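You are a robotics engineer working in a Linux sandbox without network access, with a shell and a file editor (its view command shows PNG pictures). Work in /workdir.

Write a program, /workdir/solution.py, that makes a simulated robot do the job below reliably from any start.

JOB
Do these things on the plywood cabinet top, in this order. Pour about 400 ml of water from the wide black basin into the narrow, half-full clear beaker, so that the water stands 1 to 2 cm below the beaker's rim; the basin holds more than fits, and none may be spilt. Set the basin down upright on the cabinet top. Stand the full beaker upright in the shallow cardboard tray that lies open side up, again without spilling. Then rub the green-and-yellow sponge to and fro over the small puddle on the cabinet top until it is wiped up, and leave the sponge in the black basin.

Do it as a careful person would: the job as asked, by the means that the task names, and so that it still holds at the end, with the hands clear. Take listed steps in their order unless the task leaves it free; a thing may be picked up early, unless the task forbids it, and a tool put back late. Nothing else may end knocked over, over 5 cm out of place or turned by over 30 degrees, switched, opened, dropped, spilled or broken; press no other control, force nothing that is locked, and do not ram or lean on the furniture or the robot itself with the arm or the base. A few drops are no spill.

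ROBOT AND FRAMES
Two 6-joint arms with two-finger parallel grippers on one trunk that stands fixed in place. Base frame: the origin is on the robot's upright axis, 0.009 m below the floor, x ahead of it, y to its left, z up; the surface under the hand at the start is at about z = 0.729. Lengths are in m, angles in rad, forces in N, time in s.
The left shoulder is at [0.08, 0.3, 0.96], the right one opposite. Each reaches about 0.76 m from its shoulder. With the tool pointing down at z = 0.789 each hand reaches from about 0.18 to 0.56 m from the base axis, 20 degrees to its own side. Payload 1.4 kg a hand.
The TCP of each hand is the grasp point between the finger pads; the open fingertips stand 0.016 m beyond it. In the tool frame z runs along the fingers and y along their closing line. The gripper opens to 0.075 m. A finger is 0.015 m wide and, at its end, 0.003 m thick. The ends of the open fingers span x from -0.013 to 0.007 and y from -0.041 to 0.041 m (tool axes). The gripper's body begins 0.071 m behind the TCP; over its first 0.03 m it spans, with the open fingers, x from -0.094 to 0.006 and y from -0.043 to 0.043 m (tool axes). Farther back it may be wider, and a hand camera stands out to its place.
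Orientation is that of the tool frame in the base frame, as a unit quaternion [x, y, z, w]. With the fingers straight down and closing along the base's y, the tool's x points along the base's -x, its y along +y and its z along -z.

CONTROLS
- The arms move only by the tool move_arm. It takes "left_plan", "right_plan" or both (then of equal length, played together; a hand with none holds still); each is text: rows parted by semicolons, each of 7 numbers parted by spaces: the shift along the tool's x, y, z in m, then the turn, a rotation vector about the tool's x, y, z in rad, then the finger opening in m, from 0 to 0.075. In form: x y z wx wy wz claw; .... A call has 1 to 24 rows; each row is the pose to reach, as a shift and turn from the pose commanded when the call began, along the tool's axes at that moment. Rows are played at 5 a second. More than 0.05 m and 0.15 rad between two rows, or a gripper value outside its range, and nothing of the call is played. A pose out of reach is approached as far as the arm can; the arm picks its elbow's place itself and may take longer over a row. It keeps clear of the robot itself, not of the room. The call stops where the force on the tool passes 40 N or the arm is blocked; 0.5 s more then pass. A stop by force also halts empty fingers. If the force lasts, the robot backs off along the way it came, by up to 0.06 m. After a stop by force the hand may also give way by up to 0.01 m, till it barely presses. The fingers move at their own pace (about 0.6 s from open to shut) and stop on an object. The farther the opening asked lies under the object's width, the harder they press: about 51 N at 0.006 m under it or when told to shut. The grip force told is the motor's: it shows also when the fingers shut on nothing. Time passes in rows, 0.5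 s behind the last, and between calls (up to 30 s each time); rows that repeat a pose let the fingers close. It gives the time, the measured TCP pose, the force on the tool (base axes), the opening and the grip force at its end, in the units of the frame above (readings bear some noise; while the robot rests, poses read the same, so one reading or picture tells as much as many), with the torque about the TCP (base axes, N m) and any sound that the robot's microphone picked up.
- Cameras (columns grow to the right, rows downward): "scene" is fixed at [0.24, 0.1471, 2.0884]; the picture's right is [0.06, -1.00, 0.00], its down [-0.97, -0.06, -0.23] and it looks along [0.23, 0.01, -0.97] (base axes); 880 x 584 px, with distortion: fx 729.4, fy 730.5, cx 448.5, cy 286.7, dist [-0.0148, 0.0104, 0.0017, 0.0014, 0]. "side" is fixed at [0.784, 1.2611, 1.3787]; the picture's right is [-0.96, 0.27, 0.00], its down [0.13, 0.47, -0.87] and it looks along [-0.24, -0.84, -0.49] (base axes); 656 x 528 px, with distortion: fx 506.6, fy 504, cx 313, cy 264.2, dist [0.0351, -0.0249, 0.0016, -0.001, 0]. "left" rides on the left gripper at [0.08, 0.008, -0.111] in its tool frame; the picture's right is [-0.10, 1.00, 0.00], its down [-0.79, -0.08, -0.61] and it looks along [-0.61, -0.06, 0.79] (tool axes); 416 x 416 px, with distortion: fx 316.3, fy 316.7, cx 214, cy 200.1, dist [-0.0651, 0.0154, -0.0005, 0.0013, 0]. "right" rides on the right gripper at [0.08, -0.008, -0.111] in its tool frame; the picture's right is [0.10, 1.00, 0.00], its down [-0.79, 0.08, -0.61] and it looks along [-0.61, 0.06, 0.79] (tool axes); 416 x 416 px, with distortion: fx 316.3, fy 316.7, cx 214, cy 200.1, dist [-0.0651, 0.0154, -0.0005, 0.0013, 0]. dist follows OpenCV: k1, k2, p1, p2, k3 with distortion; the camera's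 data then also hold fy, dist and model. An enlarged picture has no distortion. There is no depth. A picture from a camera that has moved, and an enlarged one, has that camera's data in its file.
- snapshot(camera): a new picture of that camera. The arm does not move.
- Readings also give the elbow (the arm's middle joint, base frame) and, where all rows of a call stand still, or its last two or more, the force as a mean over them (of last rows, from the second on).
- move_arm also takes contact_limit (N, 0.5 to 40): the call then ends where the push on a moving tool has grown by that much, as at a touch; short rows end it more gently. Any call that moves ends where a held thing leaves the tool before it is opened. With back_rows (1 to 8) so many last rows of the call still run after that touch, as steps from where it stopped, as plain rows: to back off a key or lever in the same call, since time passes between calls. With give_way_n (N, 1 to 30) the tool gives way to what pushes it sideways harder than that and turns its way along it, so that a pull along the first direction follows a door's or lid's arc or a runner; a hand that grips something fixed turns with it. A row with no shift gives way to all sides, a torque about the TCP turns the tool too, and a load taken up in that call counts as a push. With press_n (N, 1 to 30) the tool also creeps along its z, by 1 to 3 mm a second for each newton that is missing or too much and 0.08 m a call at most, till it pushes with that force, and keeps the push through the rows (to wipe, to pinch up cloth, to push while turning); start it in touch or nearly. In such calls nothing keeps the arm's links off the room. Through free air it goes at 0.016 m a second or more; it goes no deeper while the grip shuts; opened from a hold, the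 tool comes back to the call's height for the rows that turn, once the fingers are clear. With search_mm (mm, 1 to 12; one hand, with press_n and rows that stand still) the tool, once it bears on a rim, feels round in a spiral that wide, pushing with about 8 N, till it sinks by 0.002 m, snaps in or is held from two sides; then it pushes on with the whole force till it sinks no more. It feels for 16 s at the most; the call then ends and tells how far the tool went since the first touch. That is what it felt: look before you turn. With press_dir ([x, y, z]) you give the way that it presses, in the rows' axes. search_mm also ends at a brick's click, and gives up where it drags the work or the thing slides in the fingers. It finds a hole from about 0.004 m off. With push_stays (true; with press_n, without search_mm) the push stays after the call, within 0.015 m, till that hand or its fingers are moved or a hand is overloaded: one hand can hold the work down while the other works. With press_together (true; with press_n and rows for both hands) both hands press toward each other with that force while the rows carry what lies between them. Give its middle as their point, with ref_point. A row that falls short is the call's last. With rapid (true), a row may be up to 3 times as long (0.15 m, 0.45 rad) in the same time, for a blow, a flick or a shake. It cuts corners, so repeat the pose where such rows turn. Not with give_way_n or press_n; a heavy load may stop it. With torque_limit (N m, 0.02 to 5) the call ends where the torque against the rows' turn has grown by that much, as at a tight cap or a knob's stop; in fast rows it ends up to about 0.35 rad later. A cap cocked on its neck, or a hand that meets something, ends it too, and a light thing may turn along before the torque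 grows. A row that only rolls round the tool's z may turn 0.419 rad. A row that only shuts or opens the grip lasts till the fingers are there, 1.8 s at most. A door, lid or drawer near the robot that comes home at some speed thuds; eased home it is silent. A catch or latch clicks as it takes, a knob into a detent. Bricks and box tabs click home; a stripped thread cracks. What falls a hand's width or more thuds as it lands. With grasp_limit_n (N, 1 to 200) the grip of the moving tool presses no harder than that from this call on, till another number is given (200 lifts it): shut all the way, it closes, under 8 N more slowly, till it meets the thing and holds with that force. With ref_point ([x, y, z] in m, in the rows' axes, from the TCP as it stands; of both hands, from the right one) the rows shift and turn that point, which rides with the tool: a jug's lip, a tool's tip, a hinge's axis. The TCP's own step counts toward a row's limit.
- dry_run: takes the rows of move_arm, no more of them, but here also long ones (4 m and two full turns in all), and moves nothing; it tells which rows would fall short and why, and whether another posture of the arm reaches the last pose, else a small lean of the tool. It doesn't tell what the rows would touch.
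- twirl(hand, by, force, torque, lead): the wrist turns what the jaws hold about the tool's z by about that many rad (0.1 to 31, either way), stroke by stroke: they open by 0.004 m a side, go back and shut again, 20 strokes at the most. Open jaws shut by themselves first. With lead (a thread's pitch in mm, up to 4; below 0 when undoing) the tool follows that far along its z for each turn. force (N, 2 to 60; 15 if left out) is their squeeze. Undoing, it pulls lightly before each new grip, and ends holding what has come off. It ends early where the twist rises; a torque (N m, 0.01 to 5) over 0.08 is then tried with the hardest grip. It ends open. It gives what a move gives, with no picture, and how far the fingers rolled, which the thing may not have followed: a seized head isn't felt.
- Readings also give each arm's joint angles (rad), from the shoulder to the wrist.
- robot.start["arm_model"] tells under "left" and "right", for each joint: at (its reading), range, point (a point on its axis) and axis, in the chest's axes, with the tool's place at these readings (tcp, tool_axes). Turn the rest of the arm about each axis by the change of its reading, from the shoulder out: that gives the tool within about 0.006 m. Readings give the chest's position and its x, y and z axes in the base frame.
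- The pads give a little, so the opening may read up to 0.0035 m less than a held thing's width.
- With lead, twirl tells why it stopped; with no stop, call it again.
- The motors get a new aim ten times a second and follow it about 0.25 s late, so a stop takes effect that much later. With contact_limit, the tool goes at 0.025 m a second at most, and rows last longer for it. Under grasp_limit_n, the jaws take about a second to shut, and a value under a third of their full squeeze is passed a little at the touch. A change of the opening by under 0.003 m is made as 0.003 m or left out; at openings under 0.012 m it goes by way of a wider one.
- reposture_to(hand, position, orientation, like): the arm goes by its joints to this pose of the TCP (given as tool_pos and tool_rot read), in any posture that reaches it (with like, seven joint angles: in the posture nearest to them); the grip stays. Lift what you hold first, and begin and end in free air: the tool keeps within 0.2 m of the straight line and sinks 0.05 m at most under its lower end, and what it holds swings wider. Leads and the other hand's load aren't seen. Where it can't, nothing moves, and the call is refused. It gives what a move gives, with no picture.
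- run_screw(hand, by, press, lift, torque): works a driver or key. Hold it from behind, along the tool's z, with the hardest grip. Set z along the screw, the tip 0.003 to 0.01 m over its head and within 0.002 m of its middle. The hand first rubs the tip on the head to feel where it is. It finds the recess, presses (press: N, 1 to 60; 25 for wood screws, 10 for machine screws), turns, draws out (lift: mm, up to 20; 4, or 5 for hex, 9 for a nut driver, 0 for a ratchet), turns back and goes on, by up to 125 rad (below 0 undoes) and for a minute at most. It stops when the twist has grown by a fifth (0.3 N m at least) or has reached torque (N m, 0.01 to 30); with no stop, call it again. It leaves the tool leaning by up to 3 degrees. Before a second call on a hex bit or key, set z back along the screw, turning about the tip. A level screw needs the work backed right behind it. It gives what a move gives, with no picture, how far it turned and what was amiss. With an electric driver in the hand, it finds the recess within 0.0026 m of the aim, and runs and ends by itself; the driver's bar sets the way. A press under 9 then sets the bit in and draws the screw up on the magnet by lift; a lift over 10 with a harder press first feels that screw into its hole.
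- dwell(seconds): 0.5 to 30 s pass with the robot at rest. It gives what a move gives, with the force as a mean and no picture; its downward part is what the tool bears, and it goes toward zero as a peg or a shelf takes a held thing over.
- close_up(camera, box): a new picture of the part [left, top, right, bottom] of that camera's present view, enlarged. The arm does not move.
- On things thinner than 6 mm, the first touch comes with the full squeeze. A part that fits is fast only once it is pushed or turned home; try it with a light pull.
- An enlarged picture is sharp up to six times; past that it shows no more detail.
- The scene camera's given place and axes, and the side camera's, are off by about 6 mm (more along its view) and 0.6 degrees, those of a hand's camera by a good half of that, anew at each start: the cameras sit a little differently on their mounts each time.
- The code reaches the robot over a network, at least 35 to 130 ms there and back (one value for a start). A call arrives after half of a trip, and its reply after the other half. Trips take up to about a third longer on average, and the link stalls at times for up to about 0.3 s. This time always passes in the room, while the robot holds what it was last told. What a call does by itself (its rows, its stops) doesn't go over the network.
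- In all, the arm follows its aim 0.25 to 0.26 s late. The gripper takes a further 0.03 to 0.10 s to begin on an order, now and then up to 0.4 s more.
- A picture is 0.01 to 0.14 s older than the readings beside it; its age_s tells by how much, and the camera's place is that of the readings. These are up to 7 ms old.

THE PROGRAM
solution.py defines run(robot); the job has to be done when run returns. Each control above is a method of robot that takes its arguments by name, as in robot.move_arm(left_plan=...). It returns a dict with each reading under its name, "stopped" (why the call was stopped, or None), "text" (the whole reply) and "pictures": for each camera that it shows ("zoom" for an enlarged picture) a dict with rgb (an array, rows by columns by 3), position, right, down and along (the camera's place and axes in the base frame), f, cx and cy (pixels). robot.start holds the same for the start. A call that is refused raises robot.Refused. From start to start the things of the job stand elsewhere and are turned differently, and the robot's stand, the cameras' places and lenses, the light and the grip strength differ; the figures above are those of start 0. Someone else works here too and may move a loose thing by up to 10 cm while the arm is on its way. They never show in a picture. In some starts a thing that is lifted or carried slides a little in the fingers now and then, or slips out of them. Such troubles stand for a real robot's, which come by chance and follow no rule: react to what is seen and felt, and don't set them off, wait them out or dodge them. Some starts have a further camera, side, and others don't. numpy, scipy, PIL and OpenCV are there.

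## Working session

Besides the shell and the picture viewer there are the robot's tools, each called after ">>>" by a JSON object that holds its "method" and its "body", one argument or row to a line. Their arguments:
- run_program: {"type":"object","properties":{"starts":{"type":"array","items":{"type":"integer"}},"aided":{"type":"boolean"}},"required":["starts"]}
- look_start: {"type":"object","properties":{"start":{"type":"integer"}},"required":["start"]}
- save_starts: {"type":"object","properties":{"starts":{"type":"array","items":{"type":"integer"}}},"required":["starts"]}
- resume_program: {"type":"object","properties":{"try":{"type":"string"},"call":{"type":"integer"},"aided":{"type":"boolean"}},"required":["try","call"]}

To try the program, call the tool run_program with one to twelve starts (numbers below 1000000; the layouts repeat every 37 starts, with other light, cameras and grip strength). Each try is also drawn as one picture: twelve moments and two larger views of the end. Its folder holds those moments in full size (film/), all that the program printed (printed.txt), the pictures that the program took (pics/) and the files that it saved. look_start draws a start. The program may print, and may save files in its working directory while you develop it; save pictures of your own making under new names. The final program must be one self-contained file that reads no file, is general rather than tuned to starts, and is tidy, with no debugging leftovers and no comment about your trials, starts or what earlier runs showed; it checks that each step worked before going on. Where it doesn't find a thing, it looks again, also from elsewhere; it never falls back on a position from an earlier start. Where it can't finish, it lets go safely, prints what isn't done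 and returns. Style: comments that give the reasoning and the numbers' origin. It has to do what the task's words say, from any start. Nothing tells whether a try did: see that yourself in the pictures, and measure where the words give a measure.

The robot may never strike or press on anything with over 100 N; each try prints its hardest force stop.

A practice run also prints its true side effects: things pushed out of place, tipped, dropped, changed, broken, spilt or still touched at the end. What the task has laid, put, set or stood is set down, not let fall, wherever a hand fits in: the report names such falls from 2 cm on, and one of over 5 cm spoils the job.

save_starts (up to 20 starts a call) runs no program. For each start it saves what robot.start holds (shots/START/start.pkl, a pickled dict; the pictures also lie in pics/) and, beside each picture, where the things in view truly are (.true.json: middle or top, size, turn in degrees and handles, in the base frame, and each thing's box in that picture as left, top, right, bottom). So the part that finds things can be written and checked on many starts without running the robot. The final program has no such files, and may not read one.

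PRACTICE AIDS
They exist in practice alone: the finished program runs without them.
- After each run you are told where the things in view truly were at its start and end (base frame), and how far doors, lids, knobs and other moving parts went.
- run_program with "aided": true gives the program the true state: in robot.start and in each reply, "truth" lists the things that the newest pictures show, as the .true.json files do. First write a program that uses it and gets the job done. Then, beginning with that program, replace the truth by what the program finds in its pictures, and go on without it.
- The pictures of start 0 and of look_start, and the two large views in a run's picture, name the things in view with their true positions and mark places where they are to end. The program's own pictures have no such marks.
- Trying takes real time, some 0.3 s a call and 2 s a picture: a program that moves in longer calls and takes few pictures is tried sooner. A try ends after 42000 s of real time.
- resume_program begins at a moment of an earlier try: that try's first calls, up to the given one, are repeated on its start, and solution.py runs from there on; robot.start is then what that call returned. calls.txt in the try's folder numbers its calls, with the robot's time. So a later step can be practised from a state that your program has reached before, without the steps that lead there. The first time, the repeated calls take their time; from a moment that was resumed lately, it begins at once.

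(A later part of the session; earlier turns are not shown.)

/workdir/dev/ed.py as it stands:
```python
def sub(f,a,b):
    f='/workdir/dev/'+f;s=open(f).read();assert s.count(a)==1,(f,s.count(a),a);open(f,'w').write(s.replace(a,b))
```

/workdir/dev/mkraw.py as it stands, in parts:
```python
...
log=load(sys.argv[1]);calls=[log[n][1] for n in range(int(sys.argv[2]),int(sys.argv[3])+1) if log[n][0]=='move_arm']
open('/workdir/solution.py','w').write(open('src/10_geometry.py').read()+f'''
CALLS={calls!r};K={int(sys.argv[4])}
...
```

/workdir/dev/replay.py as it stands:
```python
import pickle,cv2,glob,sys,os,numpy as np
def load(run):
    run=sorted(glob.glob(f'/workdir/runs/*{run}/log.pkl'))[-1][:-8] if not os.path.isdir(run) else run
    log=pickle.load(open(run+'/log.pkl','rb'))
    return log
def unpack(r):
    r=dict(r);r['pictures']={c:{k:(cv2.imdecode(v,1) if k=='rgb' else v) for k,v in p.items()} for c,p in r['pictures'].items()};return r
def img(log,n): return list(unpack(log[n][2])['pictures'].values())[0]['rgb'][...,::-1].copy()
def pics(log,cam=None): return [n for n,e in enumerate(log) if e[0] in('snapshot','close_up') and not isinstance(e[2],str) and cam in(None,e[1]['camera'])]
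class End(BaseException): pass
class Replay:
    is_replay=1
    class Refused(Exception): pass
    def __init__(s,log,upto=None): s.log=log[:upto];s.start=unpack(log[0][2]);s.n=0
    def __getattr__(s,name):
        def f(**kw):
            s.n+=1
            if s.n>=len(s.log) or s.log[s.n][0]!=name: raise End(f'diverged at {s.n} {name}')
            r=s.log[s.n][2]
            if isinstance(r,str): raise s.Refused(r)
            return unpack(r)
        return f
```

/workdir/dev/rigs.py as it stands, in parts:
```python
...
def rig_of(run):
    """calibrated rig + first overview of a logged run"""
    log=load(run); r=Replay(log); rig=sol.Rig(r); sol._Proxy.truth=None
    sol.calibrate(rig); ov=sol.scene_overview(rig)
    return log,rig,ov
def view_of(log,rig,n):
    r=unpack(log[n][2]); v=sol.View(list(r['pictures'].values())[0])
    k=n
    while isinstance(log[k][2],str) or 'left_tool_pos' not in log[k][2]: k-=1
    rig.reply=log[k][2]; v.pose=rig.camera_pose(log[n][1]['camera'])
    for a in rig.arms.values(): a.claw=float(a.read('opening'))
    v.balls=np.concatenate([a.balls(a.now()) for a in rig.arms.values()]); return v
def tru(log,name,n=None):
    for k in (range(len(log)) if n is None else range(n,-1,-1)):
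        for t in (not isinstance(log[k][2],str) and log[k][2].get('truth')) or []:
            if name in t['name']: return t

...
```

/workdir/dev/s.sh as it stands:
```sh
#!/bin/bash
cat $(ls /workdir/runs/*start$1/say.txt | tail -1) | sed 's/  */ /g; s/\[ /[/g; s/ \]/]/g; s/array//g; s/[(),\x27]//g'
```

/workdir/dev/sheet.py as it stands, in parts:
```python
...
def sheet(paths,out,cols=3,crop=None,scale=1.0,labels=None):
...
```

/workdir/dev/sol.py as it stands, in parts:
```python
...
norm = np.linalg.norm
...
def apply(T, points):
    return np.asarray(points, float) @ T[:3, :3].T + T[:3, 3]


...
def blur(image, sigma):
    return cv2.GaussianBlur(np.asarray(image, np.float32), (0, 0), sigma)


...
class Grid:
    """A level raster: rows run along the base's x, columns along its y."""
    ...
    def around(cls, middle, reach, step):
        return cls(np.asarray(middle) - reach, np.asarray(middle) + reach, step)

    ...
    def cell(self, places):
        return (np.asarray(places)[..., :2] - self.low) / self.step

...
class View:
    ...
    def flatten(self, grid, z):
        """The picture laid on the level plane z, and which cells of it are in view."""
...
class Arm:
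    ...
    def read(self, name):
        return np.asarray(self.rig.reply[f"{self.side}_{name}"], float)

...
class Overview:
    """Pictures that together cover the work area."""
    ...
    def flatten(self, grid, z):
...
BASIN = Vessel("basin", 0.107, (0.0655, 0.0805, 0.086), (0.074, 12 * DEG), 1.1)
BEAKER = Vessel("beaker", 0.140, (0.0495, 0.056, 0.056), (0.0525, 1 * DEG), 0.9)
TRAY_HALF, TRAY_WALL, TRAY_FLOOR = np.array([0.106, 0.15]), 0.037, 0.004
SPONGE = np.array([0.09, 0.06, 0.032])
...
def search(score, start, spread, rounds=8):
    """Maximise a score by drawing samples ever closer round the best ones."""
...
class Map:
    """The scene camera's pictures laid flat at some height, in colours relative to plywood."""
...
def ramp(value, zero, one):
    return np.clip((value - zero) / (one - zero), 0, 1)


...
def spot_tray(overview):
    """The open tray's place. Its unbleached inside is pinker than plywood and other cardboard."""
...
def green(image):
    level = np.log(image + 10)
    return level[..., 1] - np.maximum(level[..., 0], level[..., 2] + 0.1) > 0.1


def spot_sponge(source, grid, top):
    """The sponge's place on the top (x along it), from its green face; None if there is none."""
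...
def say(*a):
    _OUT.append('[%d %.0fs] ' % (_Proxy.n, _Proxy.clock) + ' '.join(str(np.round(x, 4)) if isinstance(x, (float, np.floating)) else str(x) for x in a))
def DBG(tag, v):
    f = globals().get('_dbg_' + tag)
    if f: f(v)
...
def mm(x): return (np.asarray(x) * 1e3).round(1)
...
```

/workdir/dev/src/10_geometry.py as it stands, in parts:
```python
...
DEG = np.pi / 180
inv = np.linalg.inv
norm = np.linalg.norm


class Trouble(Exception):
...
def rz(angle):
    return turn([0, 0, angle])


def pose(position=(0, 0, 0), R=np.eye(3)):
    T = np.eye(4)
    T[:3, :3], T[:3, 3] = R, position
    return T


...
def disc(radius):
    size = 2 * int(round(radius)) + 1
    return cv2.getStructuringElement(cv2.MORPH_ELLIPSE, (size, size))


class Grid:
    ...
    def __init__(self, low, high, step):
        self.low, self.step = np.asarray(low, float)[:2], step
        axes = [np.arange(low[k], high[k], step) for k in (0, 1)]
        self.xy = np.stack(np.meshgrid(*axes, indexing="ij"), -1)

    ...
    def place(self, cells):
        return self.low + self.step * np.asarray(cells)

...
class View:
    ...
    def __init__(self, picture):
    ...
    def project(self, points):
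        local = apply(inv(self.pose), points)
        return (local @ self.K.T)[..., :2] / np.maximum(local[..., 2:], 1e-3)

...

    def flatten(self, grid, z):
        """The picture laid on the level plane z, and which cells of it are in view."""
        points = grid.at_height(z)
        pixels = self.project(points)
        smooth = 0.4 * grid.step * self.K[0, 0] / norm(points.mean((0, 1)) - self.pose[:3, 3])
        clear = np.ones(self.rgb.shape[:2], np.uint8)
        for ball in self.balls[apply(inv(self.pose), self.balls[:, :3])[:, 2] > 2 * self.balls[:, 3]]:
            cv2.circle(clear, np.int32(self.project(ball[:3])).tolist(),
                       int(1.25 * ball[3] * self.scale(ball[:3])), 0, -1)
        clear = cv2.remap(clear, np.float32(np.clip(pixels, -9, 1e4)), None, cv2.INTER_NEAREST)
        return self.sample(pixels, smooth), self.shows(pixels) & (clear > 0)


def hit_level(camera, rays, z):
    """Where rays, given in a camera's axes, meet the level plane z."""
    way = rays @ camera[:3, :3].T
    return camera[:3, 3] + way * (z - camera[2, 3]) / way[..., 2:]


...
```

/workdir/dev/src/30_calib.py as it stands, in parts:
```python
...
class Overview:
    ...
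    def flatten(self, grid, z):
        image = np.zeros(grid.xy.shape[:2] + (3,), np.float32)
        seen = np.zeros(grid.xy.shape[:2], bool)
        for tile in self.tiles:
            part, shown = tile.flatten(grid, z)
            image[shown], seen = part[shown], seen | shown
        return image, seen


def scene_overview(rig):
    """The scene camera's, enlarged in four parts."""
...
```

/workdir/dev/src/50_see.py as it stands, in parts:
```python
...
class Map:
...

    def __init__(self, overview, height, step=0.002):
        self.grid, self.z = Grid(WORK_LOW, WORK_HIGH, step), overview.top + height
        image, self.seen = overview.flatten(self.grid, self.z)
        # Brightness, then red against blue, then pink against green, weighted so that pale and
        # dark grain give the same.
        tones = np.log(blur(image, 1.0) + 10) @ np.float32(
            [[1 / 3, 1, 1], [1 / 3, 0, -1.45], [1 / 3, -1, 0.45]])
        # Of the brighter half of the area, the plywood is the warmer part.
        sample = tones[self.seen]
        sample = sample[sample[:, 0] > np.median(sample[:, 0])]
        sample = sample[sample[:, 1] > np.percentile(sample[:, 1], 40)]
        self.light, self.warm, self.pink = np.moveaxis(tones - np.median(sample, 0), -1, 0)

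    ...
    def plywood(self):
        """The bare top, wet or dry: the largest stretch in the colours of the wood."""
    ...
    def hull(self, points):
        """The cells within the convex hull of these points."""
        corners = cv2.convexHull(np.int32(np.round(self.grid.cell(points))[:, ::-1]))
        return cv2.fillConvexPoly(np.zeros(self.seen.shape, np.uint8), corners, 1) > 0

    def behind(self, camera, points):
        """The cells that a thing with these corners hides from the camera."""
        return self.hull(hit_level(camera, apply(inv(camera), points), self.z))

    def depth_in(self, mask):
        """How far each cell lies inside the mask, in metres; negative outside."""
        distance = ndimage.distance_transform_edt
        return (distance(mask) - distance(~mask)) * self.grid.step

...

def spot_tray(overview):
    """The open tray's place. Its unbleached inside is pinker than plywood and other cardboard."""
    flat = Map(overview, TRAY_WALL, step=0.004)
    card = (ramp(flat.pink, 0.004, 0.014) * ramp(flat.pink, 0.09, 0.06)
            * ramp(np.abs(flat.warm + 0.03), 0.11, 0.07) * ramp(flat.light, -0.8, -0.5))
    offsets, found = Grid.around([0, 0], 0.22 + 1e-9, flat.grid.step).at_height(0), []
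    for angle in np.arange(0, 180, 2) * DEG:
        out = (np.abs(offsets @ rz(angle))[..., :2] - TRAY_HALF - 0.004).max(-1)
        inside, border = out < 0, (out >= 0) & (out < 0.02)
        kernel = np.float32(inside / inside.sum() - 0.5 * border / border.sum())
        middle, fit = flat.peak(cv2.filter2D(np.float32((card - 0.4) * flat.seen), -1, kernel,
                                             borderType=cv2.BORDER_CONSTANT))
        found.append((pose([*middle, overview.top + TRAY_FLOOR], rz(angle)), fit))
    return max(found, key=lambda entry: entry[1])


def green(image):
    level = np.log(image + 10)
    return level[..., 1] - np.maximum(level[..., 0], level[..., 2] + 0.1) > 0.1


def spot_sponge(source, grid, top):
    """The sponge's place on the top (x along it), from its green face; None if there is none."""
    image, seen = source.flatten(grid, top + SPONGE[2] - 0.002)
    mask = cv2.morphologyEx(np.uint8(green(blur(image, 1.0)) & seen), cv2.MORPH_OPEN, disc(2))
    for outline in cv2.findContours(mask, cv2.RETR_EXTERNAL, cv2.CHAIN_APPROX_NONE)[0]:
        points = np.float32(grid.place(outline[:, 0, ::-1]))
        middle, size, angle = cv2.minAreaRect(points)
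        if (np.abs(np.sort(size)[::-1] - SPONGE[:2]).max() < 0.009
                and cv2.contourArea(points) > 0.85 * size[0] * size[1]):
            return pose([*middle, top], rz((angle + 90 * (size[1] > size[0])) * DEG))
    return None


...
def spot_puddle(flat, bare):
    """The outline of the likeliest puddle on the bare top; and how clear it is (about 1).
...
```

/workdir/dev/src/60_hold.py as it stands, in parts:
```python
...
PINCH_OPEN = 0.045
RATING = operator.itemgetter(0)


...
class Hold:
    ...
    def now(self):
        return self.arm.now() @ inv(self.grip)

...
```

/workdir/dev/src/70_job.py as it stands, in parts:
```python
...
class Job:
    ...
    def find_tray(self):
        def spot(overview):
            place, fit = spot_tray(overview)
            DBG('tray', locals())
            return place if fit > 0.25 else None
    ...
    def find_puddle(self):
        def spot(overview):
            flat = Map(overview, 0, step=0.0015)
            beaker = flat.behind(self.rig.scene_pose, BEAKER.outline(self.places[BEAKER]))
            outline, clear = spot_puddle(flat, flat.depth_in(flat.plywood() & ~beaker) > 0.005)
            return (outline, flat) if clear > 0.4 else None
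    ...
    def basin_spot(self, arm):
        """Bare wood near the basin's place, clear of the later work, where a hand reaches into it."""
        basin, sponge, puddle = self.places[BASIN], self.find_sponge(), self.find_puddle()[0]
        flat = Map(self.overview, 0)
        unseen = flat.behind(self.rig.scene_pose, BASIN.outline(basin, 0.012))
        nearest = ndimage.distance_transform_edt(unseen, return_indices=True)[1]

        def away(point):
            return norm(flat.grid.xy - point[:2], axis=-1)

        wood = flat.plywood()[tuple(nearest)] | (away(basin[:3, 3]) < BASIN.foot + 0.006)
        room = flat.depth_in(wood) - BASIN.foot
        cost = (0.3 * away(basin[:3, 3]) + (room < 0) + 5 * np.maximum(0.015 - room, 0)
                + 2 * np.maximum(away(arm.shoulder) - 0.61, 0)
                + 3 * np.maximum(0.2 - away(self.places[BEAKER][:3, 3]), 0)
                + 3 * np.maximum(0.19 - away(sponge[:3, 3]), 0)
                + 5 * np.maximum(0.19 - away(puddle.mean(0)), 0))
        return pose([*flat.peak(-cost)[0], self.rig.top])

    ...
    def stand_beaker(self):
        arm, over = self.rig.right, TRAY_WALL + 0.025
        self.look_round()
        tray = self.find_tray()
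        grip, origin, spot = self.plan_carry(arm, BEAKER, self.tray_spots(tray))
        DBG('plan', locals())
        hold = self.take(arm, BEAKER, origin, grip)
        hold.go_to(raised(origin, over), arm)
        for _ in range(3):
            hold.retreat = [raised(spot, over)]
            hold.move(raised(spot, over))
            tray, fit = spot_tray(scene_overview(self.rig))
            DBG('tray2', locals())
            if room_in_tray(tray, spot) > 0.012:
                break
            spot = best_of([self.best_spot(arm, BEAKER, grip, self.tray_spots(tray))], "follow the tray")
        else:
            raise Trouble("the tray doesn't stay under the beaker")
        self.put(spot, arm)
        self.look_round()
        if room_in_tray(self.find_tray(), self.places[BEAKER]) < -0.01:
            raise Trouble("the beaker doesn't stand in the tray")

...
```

```bash
cd /workdir/dev; ./s.sh 5 | cut -c1-190 | grep -v best | head -70; echo; ./s.sh 2 | grep -E "tray|TROUB|found beaker" | cut -c1-170 | head -24
```

```text
[34 62s] calib rms [1.7 0.9 1.4 1.2 0.8 1.7 0.4 0.7 1.2 0.7] top 0.7166 true [0.696 0.206 0.719] scene [-0.4 -0.5 -0.6 -1.6 -0.1 -2.]
[34 62s] right dq [-0.1 1.5 -0.6 -1.5 -1. -0.3] seat [2.4 -5.3 -4.5] tips [-2.3 -41.3 -1.8 38.6]
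[34 62s] left dq [0.2 0.5 -1.1 -1.5 0.5 1.1] seat [-0.8 4.5 5.8] tips [10.2 -41. 10.6 41.4]
[39 62s] found basin [0.6718 0.133] fit 0.78 0.87 level 50.5 err [-1.2 3.  -2.9] tilt 0.0 0
[40 62s] found beaker [0.4551 -0.0451] fit 0.84 0.69 level [73.3 751.3] err [-1.9 -0.1 -2.4] tilt 0.0 0
[40 62s] puddle [[0.39 0.07] 1.0 [0.5 0.01] 0.27]
[40 62s] plan pitch 40 yaws [9 15] spot [0.646 0.018] [-140 -135]
[46 82s] stands basin scene 0.79 [-0.3 0. 0.]
[49 86s] at lag [0.6 0.6 0.9] [-0.2 -0.2 0.1] o 0.0449 F [0.3 -0.7 1.6]
[50 86s] stands basin scene 0.82 [0. 0. 0.]
[52 89s] at lag [-1.9 0.7 -3.4] [0.2 0.1 -0.] o 0.0034 F [-4.6 -0.4 1.4]
[55 93s] stands beaker scene 0.71 [-0. -0.1 0.]
[58 97s] stands beaker scene 0.78 [-0. 0.1 0.]
[61 100s] held 0.63 rot [0.6 0.6 1.4] shift [-0. -2.8 -3.7] lag [3.6 0. 3.6] o 0.0034 err [0.1 2.7 0.5] tilt 24.6 25
[66 105s] held 0.6 rot [-1.1 0.1 -0.4] shift [-0. -0. 1.8] lag [1.8 0.6 1.3] o 0.0034 err [-0.4 1.8 -1.] tilt 29.1 30
[69 108s] level right 75.0 0.72 0.64 [0. -1.5 5.7]
[72 115s] level right 107.8 0.7 0.59 [0. -1.6 5.8]
[72 115s] DIP litres 0.655 wanted 0.254 poured 0.264 infer 107.8 tilts [29.5 52.3 39.4] 18
[75 117s] held 0.61 rot [-0.9 -1. -0.4] shift [-0. 0.7 -1.4] lag [0.3 -0.7 -0.8] o 0.0031 err [0.1 2.2 -0.3] tilt 39.5 40
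[78 119s] level right 107.8 0.7 0.61 [0. -1.6 5.8]
[81 127s] level right 125.5 0.7 0.62 [0.1 -1.6 5.8]
[81 127s] DIP litres 0.39 wanted 0.146 poured 0.15 infer 125.5 tilts [39.4 61.6 47.8] 18
[87 137s] held 0.71 rot [2. -0.2 1.7] shift [-0.1 -2.7 -0.9] lag [-1.1 -2.2 4.7] o 0.0031 err [-0.9 2.2 -1.7] tilt 1.9 1
[90 139s] held 0.72 rot [0.2 0.1 -1.7] shift [-0.1 2.7 0.1] lag [-1.8 -3.2 -0.1] o 0.0031 err [-0.7 2.9 -1.8] tilt 0.5 1
[95 147s] down lag [0.5 0.5 4.5] [0.2 -0. 0.2] o 0.0031 F [-9.1 3.5 2.9]
[107 163s] found basin [0.6484 0.0162] fit 0.78 0.94 level 19.0 err [-0.6 2.2 -2.9] tilt 0.0 0
[108 163s] found beaker [0.4551 -0.0451] fit 0.81 0.61 level [126. 791.2] err [-1.9 -0.1 -2.4] tilt 0.0 0
[108 163s] tray [0.428 -0.28] 0.58 [2. 15.]
[108 163s] plan pitch 30 yaws [33 6] spot [0.4831 -0.2611] False
[112 174s] stands beaker scene 0.68 [-0.1 0.3 0.]
[115 178s] at lag [0. -1.2 -1.8] [-0.3 0.1 -0.3] o 0.0449 F [-2.6 0. 0.8]
[116 178s] stands beaker scene 0.7 [0.1 -0.1 0.]
[118 181s] at lag [-0.5 1. -1.8] [-0.5 -0.2 -0.2] o 0.0061 F [-1.5 -0.5 0.1]
[123 186s] held 0.56 rot [0. -0.2 -6.3] shift [-0.1 0.5 -6.] lag [-0.3 0.5 -3.5] o 0.0061 err [-0.3 1.7 3.] tilt 0.2 1
[126 189s] held 0.56 rot [1.1 -0. 0.5] shift [0. 1.6 -0.1] lag [0.5 0.4 3.9] o 0.0061 err [-1.  -0.4 3.8] tilt 1.5 1
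[133 196s] tray2 [0.364 -0.32] 0.38 room -64.5
[138 200s] tray2 [0.432 -0.28] 0.33 room 16.4
[141 204s] held 0.58 rot [-0.1 -0. -0.3] shift [0. -0.3 0.] lag [0.2 1.6 0.4] o 0.0061 err [-1.3 -0.1 3.8] tilt 0.1 0
[146 211s] down lag [3. 0.5 8.3] [-0. -0.6 0.2] o 0.0061 F [0.8 -0.6 11.]
[156 220s] found basin [0.6484 0.0162] fit 0.78 0.94 level 19.0 err [-0.6 2.2 -2.9] tilt 0.0 0
[157 220s] found beaker [0.395 -0.2452] fit 0.83 0.59 level [127. 738.4] err [-2.  -4.2 -5.4] tilt 0.0 1
[157 220s] tray [0.428 -0.28] 0.34 [2. 15.]
[157 220s] puddle [[0.39 0.07] 0.99 [0.51 -0.01] 0.5]
[161 229s] sponge [0.5204 0.1614] hand-scene False [-2.6 1.4]
[162 229s] sponge [0.5204 0.1614] hand-scene False [-2.6 1.4]
[162 229s] TROUBLE the sponge is no longer where it was
[173 240s] found basin [0.6484 0.0162] fit 0.78 0.94 level 19.0 err [-0.6 2.2 -2.9] tilt 0.0 0
[174 240s] found beaker [0.395 -0.2453] fit 0.83 0.59 level [126.8 741.3] err [-2.  -4.3 -5.4] tilt 0.0 1
[174 240s] WET cm2 66.3975 [0.3963 0.067]
[178 250s] sponge [0.5204 0.1614] hand-scene False [-2.6 1.4]
[179 250s] sponge [0.5204 0.1614] hand-scene False [-2.6 1.4]
[179 250s] TROUBLE the sponge is no longer where it was
[190 260s] found basin [0.6484 0.0162] fit 0.78 0.94 level 19.2 err [-0.6 2.2 -2.9] tilt 0.0 0
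[191 260s] found beaker [0.395 -0.2452] fit 0.83 0.6 level [126.8 740.4] err [-2.  -4.2 -5.4] tilt 0.0 1
[191 260s] WET cm2 66.6 [0.3963 0.067]
[195 269s] sponge [0.5204 0.1615] hand-scene False [-2.6 1.5]
[196 269s] sponge [0.5204 0.1615] hand-scene False [-2.6 1.5]
[196 269s] TROUBLE the sponge is no longer where it was
[207 280s] found basin [0.6484 0.0162] fit 0.78 0.94 level 19.0 err [-0.6 2.2 -2.9] tilt 0.0 0
[208 280s] found beaker [0.395 -0.2452] fit 0.83 0.59 level [126.8 736.6] err [-2.  -4.2 -5.4] tilt 0.0 1
[208 280s] WET cm2 66.2175 [0.3964 0.067]
[212 289s] sponge [0.5204 0.1614] hand-scene False [-2.6 1.4]
[213 289s] sponge [0.5204 0.1614] hand-scene False [-2.6 1.4]
[213 289s] TROUBLE the sponge is no longer where it was
[224 300s] found basin [0.6484 0.0162] fit 0.78 0.94 level 19.2 err [-0.6 2.2 -2.9] tilt 0.0 0
[225 300s] found beaker [0.395 -0.2452] fit 0.83 0.59 level [126.8 737.8] err [-2.  -4.2 -5.4] tilt 0.0 1
[225 300s] WET cm2 66.375 [0.3964 0.0668]
[229 308s] sponge [0.5204 0.1615] hand-scene False [-2.6 1.5]
[230 308s] sponge [0.5204 0.1615] hand-scene False [-2.6 1.5]
[230 308s] TROUBLE the sponge is no longer where it was

[40 62s] found beaker [0.5145 -0.0261] fit 0.88 0.75 level [72.8 743.9] err [-1.5 -0.1 -2.4] tilt 0.0 0
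[114 164s] found beaker [0.5145 -0.0262] fit 0.92 0.66 level [125.8 775.2] err [-1.5 -0.2 -2.4] tilt 0.0 0
[114 164s] tray [0.568 -0.28] 0.58 [-10. 14.]
[142 200s] tray2 [0.588 -0.28] 0.39 room 55.8
[164 223s] found beaker [0.6078 -0.2888] fit 0.92 0.74 level [123.5 641.5] err [0.8 -4.8 -6.4] tilt 0.0 1
[164 223s] tray [0.516 -0.316] 0.38 [-62. -22.]
[164 223s] TROUBLE the beaker doesnt stand in the tray
[174 229s] found beaker [0.6078 -0.2888] fit 0.92 0.74 level [123.5 655.7] err [0.8 -4.8 -6.4] tilt 0.0 1
[174 229s] tray [0.516 -0.316] 0.38 [-62. -22.]
[199 260s] tray2 [0.588 -0.28] 0.38 room 31.2
[218 280s] found beaker [0.5217 -0.2612] fit 0.92 0.66 level [126.3 754.4] err [-1.3 -3.2 -5.4] tilt 0.0 1
[218 280s] tray [0.64 -0.28] 0.41 [62. 14.]
[218 280s] TROUBLE the beaker doesnt stand in the tray
[228 286s] found beaker [0.5217 -0.2612] fit 0.93 0.66 level [126.3 753.5] err [-1.3 -3.2 -5.4] tilt 0.0 1
[228 286s] tray [0.64 -0.28] 0.41 [62. 14.]
[253 318s] tray2 [0.588 -0.28] 0.39 room 48.5
[272 339s] found beaker [0.6455 -0.282] fit 0.93 0.72 level [125.8 702.9] err [1.5 -3.  -6.4] tilt 0.0 0
[272 339s] tray [0.52 -0.316] 0.48 [-58. -22.]
[272 339s] TROUBLE the beaker doesnt stand in the tray
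[282 345s] found beaker [0.6455 -0.282] fit 0.93 0.72 level [125.8 698.1] err [1.5 -3.  -6.4] tilt 0.0 0
[282 345s] tray [0.52 -0.316] 0.48 [-58. -22.]
[307 377s] tray2 [0.592 -0.284] 0.38 room 30.9
[326 397s] found beaker [0.5262 -0.2632] fit 0.92 0.66 level [126. 756.8] err [-0.8 -3.2 -5.4] tilt 0.0 1
[326 397s] tray [0.644 -0.272] 0.41 [63. 24.]
```

```bash
cd /workdir/dev; cat > t_sp.py <<'E'
from rigs import *
from sol import *
from sheet import sheet
import re
ims=[];labs=[]
for run in sys.argv[1:]:
    log,rig,ov=rig_of(run);t=open(sorted(glob.glob(f'/workdir/runs/*{run}/say.txt'))[-1]).read()
    for m in list(re.finditer(r'\[(\d+) \d+s\] sponge \[(.*?)\]',t))[:2]:
        n=int(m[1]);p=np.array(m[2].split(),float);v=view_of(log,rig,n);g=Grid.around(p,.09,.001)
        im,s=v.flatten(g,rig.top+.03);gm=green(blur(im,1))
        im2=im.copy();im2[~s]=im2[~s]*.5+[100,0,0];im2[gm&s]=[0,255,0]
        ims+= [np.uint8(x[::-1,::-1,::-1]).copy() for x in (im,im2)];labs+=[run,n]
        print(run,n,spot_sponge(v,g,rig.top) is not None)
sheet(ims,'sh0.png',8,None,1,labs)
E
python3 t_sp.py start5 start8 start9 start10 start11 start4; cat sheet.py
```

```text
start5 161 False
start5 162 False
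start8 411 False
start8 412 False
start9 269 False
start9 270 False
start10 162 False
start10 163 False
start11 165 False
start11 166 False
start4 180 False
start4 181 False
import sys,cv2,numpy as np
def sheet(paths,out,cols=3,crop=None,scale=1.0,labels=None):
    ims=[]
    for i,p in enumerate(paths):
        im=cv2.imread(p) if isinstance(p,str) else p.copy()
        if crop: im=im[crop[1]:crop[3],crop[0]:crop[2]]
        im=cv2.resize(im,None,fx=scale,fy=scale,interpolation=cv2.INTER_AREA if scale<1 else cv2.INTER_CUBIC)
        if labels: cv2.putText(im,str(labels[i]),(4,16),0,0.55,(0,0,255),2)
        ims.append(im)
    h=max(i.shape[0] for i in ims);w=max(i.shape[1] for i in ims)
    rows=(len(ims)+cols-1)//cols
    S=np.zeros((rows*h,cols*w,3),np.uint8)
    for i,im in enumerate(ims): S[i//cols*h:i//cols*h+im.shape[0],i%cols*w:i%cols*w+im.shape[1]]=im
    cv2.imwrite(out,S)
```

View /workdir/dev/sh0.png

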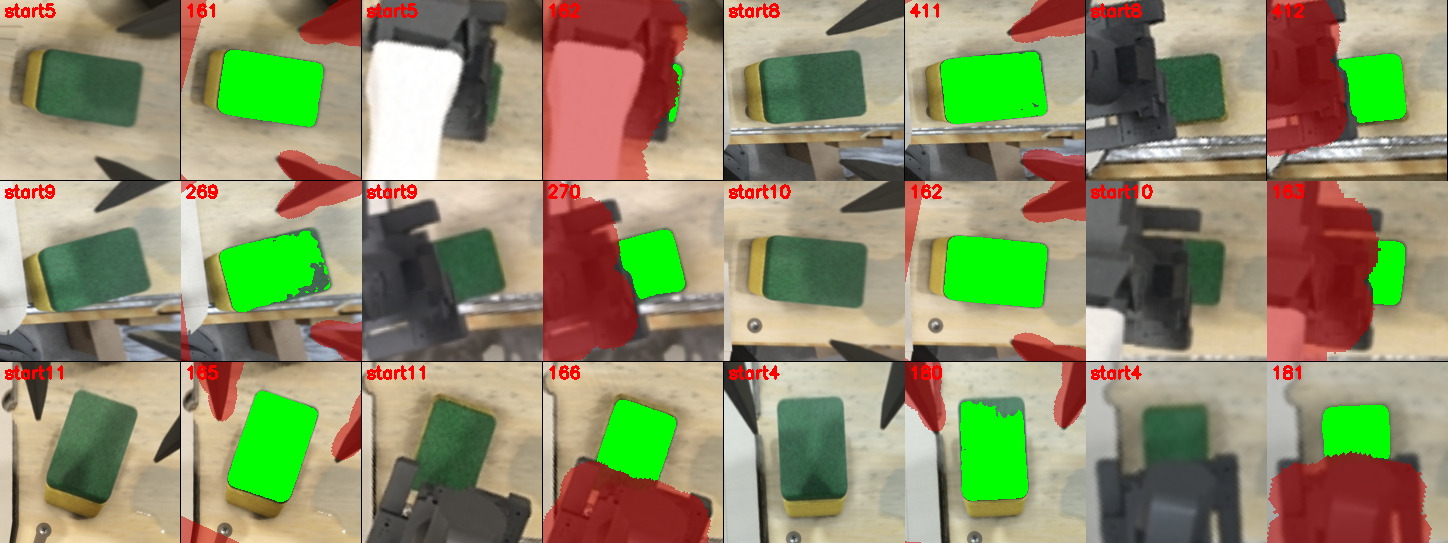

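```bash
cd /workdir/dev; cat > t_tr.py <<'E'
from rigs import *
from sol import *
from sheet import sheet
import re
ims=[];labs=[]
for run in sys.argv[1:]:
    log,rig,ov=rig_of(run);t=open(sorted(glob.glob(f'/workdir/runs/*{run}/say.txt'))[-1]).read()
    ms=list(re.finditer(r'\[(\d+) \d+s\] (tray2?) \[(.*?)\]',t))
    for m in ms[:3]:
        n=int(m[1]);p=np.array(ms[0][3].split(),float)
        ks=[k for k in pics(log,'scene') if k<=n];ks=ks[-4:] if m[2]=='tray2' else ks[-6:-2]
        ov=Overview(rig.top,[view_of(log,rig,k) for k in ks]);flat=Map(ov,TRAY_WALL,step=.002)
        card = (ramp(flat.pink, 0.004, 0.014) * ramp(flat.pink, 0.09, 0.06)* ramp(np.abs(flat.warm + 0.03), 0.11, 0.07) * ramp(flat.light, -0.8, -0.5))
        im,s=ov.flatten(flat.grid,flat.z);c=np.dstack([card*255]*3);c[~s]=[90,0,0]
        T,fit=spot_tray(ov);pts=np.int32(flat.grid.cell(apply(T,[[a*TRAY_HALF[0],b*TRAY_HALF[1],0] for a,b in((1,1),(1,-1),(-1,-1),(-1,1))]))[:,::-1])
        i,j=np.int32(flat.grid.cell(p));w=np.s_[max(i-110,0):i+110,max(j-120,0):j+120]
        c=cv2.polylines(np.uint8(c).copy(),[pts],True,(0,255,0))
        ims+= [np.uint8(x[w][::-1,::-1,::-1]).copy() for x in (im,c)];labs+=[run,n]
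sheet(ims,'sh0.png',6,None,1,labs)
E
python3 t_tr.py start2 start5 start8 start9
```

```text
(no output)
```

View /workdir/dev/sh0.png

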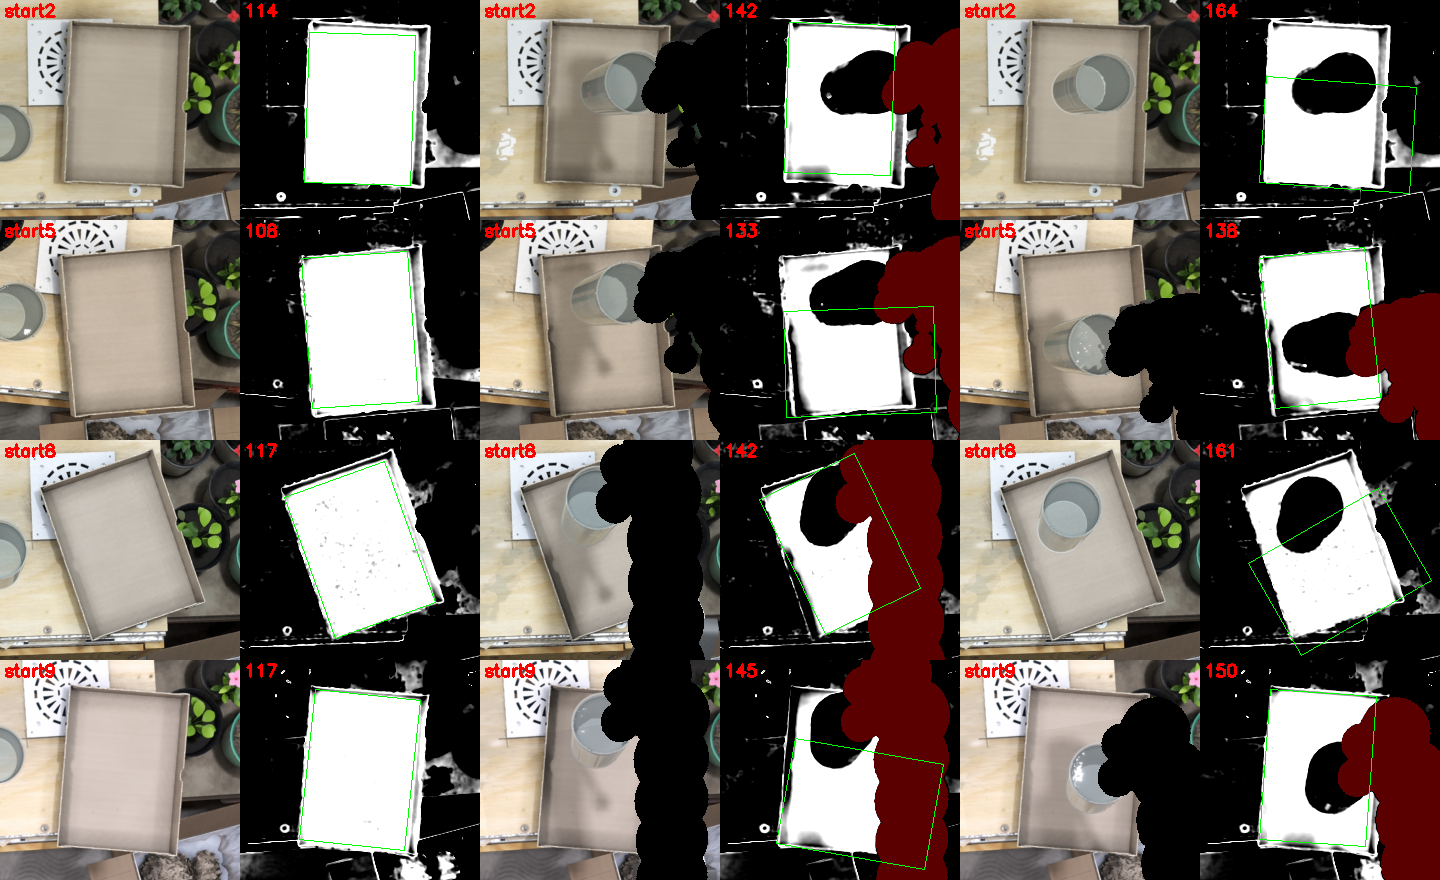

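```bash
cd /workdir/dev; cp -r src src_ctx3; cat > p.py <<'E'
from ed import sub
sub('src/10_geometry.py','''    def flatten(self, grid, z):
        """The picture laid on the level plane z, and which cells of it are in view."""''','''    def flatten(self, grid, z, solid=None):
        """The picture laid on the level plane z, and which cells are in view.

        Those behind the arms are not, nor those behind a solid given by its corners.
        """''')
sub('src/10_geometry.py','''        clear = cv2.remap(clear,''','''        if solid is not None and (apply(inv(self.pose), solid)[:, 2] > 0.02).all():
            cv2.fillConvexPoly(clear, cv2.convexHull(np.int32(self.project(solid))), 0)
        clear = cv2.remap(clear,''')
sub('src/30_calib.py','def flatten(self, grid, z):','def flatten(self, grid, z, solid=None):')
sub('src/30_calib.py','tile.flatten(grid, z)','tile.flatten(grid, z, solid)')
sub('src/50_see.py','def __init__(self, overview, height, step=0.002):','def __init__(self, overview, height, step=0.002, solid=None):')
sub('src/50_see.py','overview.flatten(self.grid, self.z)','overview.flatten(self.grid, self.z, solid)')
sub('src/50_see.py','''    def behind(self, camera, points):
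        """The cells that a thing with these corners hides from the camera."""
        return self.hull(hit_level(camera, apply(inv(camera), points), self.z))

''','')
sub('src/50_see.py','''def spot_tray(overview):
    """The open tray's place. Its unbleached inside is pinker than plywood and other cardboard."""
    flat = Map(overview, TRAY_WALL, step=0.004)''','''def spot_tray(overview, beaker):
    """The open tray's place. Its unbleached inside is pinker than plywood and other cardboard."""
    flat = Map(overview, TRAY_WALL, 0.004, BEAKER.outline(beaker, 0.005))''')
sub('src/50_see.py','''    image, seen = source.flatten(grid, top + SPONGE[2] - 0.002)
    mask = cv2.morphologyEx(np.uint8(green(blur(image, 1.0)) & seen), cv2.MORPH_OPEN, disc(2))
    for outline in cv2.findContours(mask, cv2.RETR_EXTERNAL, cv2.CHAIN_APPROX_NONE)[0]:
        points = np.float32(grid.place(outline[:, 0, ::-1]))
        middle, size, angle = cv2.minAreaRect(points)
        if (np.abs(np.sort(size)[::-1] - SPONGE[:2]).max() < 0.009
                and cv2.contourArea(points) > 0.85 * size[0] * size[1]):
            return pose([*middle, top], rz((angle + 90 * (size[1] > size[0])) * DEG))
    return None''','''    image, seen = source.flatten(grid, top + SPONGE[2])
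    mask = cv2.morphologyEx(np.uint8(green(blur(image, 1.0)) & seen), cv2.MORPH_OPEN, disc(2))
    found = [(0, None)]
    for outline in cv2.findContours(mask, cv2.RETR_EXTERNAL, cv2.CHAIN_APPROX_NONE)[0]:
        points = np.float32(grid.place(outline[:, 0, ::-1]))
        middle, size, angle = cv2.minAreaRect(points)
        if cv2.contourArea(points) > 0.8 * size[0] * size[1]:
            # Seen aslant, the green of its sides adds up to a fifth to its size.
            found.append((0.2 - np.abs(np.sort(size)[::-1] / SPONGE[:2] - 1).max(),
                          pose([*middle, top], rz((angle + 90 * (size[1] > size[0])) * DEG))))
    DBG('spot', locals())
    return max(found, key=RATING)[1]''')
sub('src/50_see.py','''    return level[..., 1] - np.maximum(level[..., 0], level[..., 2] + 0.1) > 0.1''','''    return level[..., 1] - np.maximum(level[..., 0], level[..., 2]) > 0.1''')
s=open('src/50_see.py').read().replace('key=lambda entry: entry[1]','key=lambda entry: entry[1]');open('src/50_see.py','w').write(s)
sub('src/60_hold.py','RATING = operator.itemgetter(0)\n','')
sub('src/10_geometry.py','norm = np.linalg.norm\n','norm = np.linalg.norm\nRATING = operator.itemgetter(0)\n')
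sub('src/70_job.py','place, fit = spot_tray(overview)','place, fit = spot_tray(overview, self.places[BEAKER])')
sub('src/70_job.py','spot_tray(scene_overview(self.rig))','spot_tray(scene_overview(self.rig), hold.now())')
sub('src/70_job.py','''            flat = Map(overview, 0, step=0.0015)
            beaker = flat.behind(self.rig.scene_pose, BEAKER.outline(self.places[BEAKER]))
            outline, clear = spot_puddle(flat, flat.depth_in(flat.plywood() & ~beaker) > 0.005)''','''            flat = Map(overview, 0, 0.0015, BEAKER.outline(self.places[BEAKER]))
            outline, clear = spot_puddle(flat, flat.depth_in(flat.plywood() & flat.seen) > 0.005)''')
sub('src/70_job.py','''        flat = Map(self.overview, 0)
        unseen = flat.behind(self.rig.scene_pose, BASIN.outline(basin, 0.012))
        nearest = ndimage.distance_transform_edt(unseen, return_indices=True)[1]''','''        flat = Map(self.overview, 0, solid=BASIN.outline(basin, 0.012))
        nearest = ndimage.distance_transform_edt(~flat.seen, return_indices=True)[1]''')
E
python3 p.py; ./mk.sh; cat >> t_sp.py <<'E'
E
sed -i 's/^ims=\[\];labs=\[\]/ims=[];labs=[];sol._dbg_spot=lambda v:print([round(float(a),2) for a,b in v["found"]],end=" ")/' t_sp.py; python3 t_sp.py start5 start8 start9 start10 start11 start4; cat shots.py; python3 t_tr.py start2 start5 start8 start9
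```

```text
[0.0, 0.1] start5 161 True
[0.0] start5 162 False
[0.0, 0.08] start8 411 True
[0.0, -0.06] start8 412 False
[0.0, 0.08] start9 269 True
[0.0, -0.09] start9 270 False
[0.0, 0.1] start10 162 True
[0.0] start10 163 False
[0.0, 0.1] start11 165 True
[0.0, -0.01] start11 166 False
[0.0, 0.08] start4 180 True
[0.0, -0.07] start4 181 False
import pickle,json,glob,numpy as np,sol
def shot(n):
    s=pickle.load(open(f'/workdir/shots/{n}/start.pkl','rb'))
    tr={}
    for f in sorted(glob.glob(f'/workdir/shots/{n}/pics/*.true.json')):
        for t in json.load(open(f))['things']: tr.setdefault(t['name'].split()[-1],t)
    return s,tr
class Ov:
    def __init__(s,st,tr):
        s.v=sol.View(st['pictures']['scene']); s.top=tr['top']['top'][2]; s.flatten=s.v.flatten
        b,_=sol.spot_basin(s); s.v.pose=sol.pose([*(np.array(tr['basin']['centre'][:2])-b),0])@s.v.pose; s.pose=s.v.poseTraceback (most recent call last):
  File "/workdir/dev/t_tr.py", line 15, in <module>
    T,fit=spot_tray(ov);pts=np.int32(flat.grid.cell(apply(T,[[a*TRAY_HALF[0],b*TRAY_HALF[1],0] for a,b in((1,1),(1,-1),(-1,-1),(-1,1))]))[:,::-1])
          ~~~~~~~~~^^^^
TypeError: spot_tray() missing 1 required positional argument: 'beaker'
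```

View /workdir/dev/sh0.png

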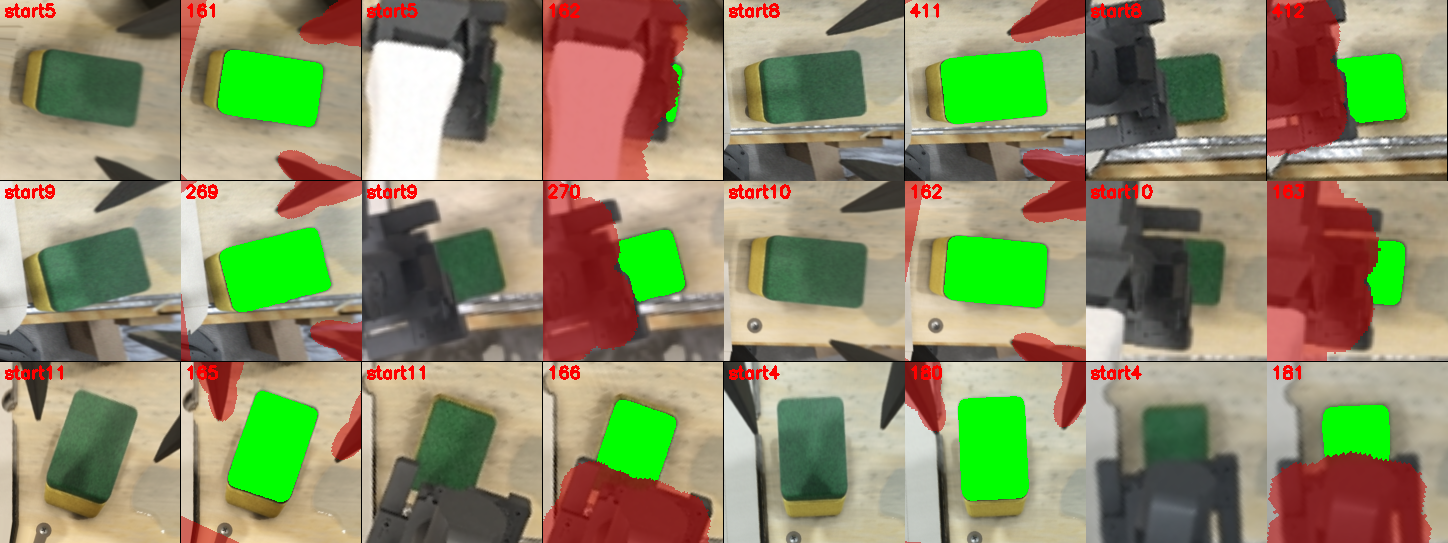

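```bash
cd /workdir/dev; cat > t_tr.py <<'E'
from rigs import *
from sol import *
from sheet import sheet
import re
ims=[];labs=[]
for run in sys.argv[1:]:
    log,rig,ov=rig_of(run);t=open(sorted(glob.glob(f'/workdir/runs/*{run}/say.txt'))[-1]).read()
    ms=list(re.finditer(r'\[(\d+) \d+s\] (tray2?) \[(.*?)\]',t));out=[]
    b0=np.array(re.search(r'found beaker \[(.*?)\]',t)[1].split(),float);done=0
    for m in ms[:8]:
        n=int(m[1])
        ks=[k for k in pics(log,'scene') if k<=n];ks=ks[-4:] if m[2]=='tray2' else ks[-6:-2]
        ov=Overview(rig.top,[view_of(log,rig,k) for k in ks]);b=pose(np.array(tru(log,'beaker',n)['centre'])-[0,0,.073])
        T,fit=spot_tray(ov,b);out.append((m[2][4:],*mm(T[:2,3]-tru(log,'hollow',n)['top'][:2]).tolist(),round(float(fit),2)))
        if m[2]=='tray' and len(out)>1 and not done and norm(b[:2,3]-b0)>.1:
            done=1;ims.append(np.uint8(ov.flatten(Grid.around(b0,.13,.0008),rig.top)[0][::-1,::-1,::-1]).copy());labs.append(run)
            cv2.circle(ims[-1],(162,162),62,(255,0,0));w=float(re.search(r'plan pitch.*\[(.*?),.*?\]$',t,re.M)[0].split('[')[-1].split(',')[0])*DEG
            cv2.line(ims[-1],(162,162),(int(162+40*np.sin(w)),int(162+40*np.cos(w))),(255,0,0))
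    print(run,out)
sheet(ims,'sh0.png',4,None,1,labs)
E
python3 t_tr.py start2 start4 start5 start7 start8 start9 start10 start11 | tr -d "',"; for s in 2 4 5 7 8 9 10 11; do echo $s; ./s.sh $s | grep -E "DIP|inbasin|slipped" | cut -c1-120; done
```

```text
start2 [( -10.0 14.0 0.58) (2 10.0 14.0 0.43) ( -10.0 14.0 0.42) ( -10.0 14.0 0.42) (2 10.0 15.0 0.42) ( -10.0 14.0 0.42) ( -10.0 14.0 0.42) (2 -10.0 14.0 0.43)]
start4 [( 3.0 -9.0 0.5) (2 11.0 7.0 0.27) ( 3.0 3.0 0.41)]
start5 [( 2.0 15.0 0.59) (2 6.0 15.0 0.4) (2 6.0 15.0 0.38) ( 2.0 15.0 0.41)]
start7 [( -1.0 6.0 0.58) (2 7.0 14.0 0.21) (2 3.0 14.0 0.51) (2 7.0 14.0 0.3) ( -1.0 14.0 0.44)]
start8 [( -9.0 4.0 0.59) (2 3.0 4.0 0.32) ( -9.0 4.0 0.43) ( -9.0 4.0 0.43) (2 59.0 -8.0 0.31) (2 3.0 8.0 0.29) ( -9.0 5.0 0.44) ( -9.0 5.0 0.43)]
start9 [( 0.0 8.0 0.57) (2 -8.0 12.0 0.34) (2 4.0 12.0 0.44) ( 0.0 8.0 0.42) ( 0.0 8.0 0.42) ( -55.0 24.0 0.35) (2 5.0 8.0 0.41) ( -3.0 -8.0 0.39)]
start10 [( 0.0 4.0 0.61) (2 8.0 4.0 0.46) ( 4.0 4.0 0.46)]
start11 [( 5.0 12.0 0.62) (2 5.0 12.0 0.35) ( 5.0 12.0 0.43)]
2
[75 116s] DIP litres 0.666 wanted 0.262 poured 0.241 infer 103.5 tilts [29.1 52.1 39.2] 18
[87 130s] DIP litres 0.42 wanted 0.181 poured 0.183 infer 125.3 tilts [38.5 62.2 48.1] 18
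4
[75 114s] DIP litres 0.705 wanted 0.253 poured 0.154 infer 94.5 tilts [27.8 49.6 37.1] 18
[87 127s] DIP litres 0.467 wanted 0.159 poured 0.186 infer 116.8 tilts [36.5 57.4 44.1] 17
[96 138s] DIP litres 0.292 wanted 0.07 poured 0.09 infer 127.3 tilts [44.1 62.5 49.2] 16
[234 309s] inbasin [1.07 0.26]
5
[72 115s] DIP litres 0.655 wanted 0.254 poured 0.264 infer 107.8 tilts [29.5 52.3 39.4] 18
[81 127s] DIP litres 0.39 wanted 0.146 poured 0.15 infer 125.5 tilts [39.4 61.6 47.8] 18
7
[75 113s] DIP litres 0.666 wanted 0.255 poured 0.223 infer 102.5 tilts [29.1 51.7 38.9] 18
[87 126s] DIP litres 0.426 wanted 0.187 poured 0.198 infer 126.3 tilts [38.2 62.3 48.1] 19
[218 288s] inbasin [1.13 0.65]
8
[75 116s] DIP litres 0.647 wanted 0.26 poured 0.254 infer 105.3 tilts [29.7 53. 40.] 18
[90 132s] DIP litres 0.394 wanted 0.166 poured 0.181 infer 126.8 tilts [39.7 63.1 48.9] 18
9
[78 121s] DIP litres 0.685 wanted 0.253 poured 0.194 infer 99.5 tilts [28.4 50.7 38.] 18
[87 133s] DIP litres 0.447 wanted 0.214 poured 0.203 infer 123.8 tilts [37.3 62.7 48.5] 19
[206 276s] TROUBLE the beaker has slipped out of the fingers
10
[72 112s] DIP litres 0.663 wanted 0.255 poured 0.25 infer 105.8 tilts [29.2 51.9 39.1] 18
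[81 123s] DIP litres 0.413 wanted 0.162 poured 0.164 infer 125.3 tilts [38.8 61.2 47.4] 18
11
[75 117s] DIP litres 0.67 wanted 0.26 poured 0.241 infer 103.8 tilts [29. 51.8 39.] 18
[84 128s] DIP litres 0.425 wanted 0.177 poured 0.179 infer 125.3 tilts [38.3 61.6 47.6] 18
```

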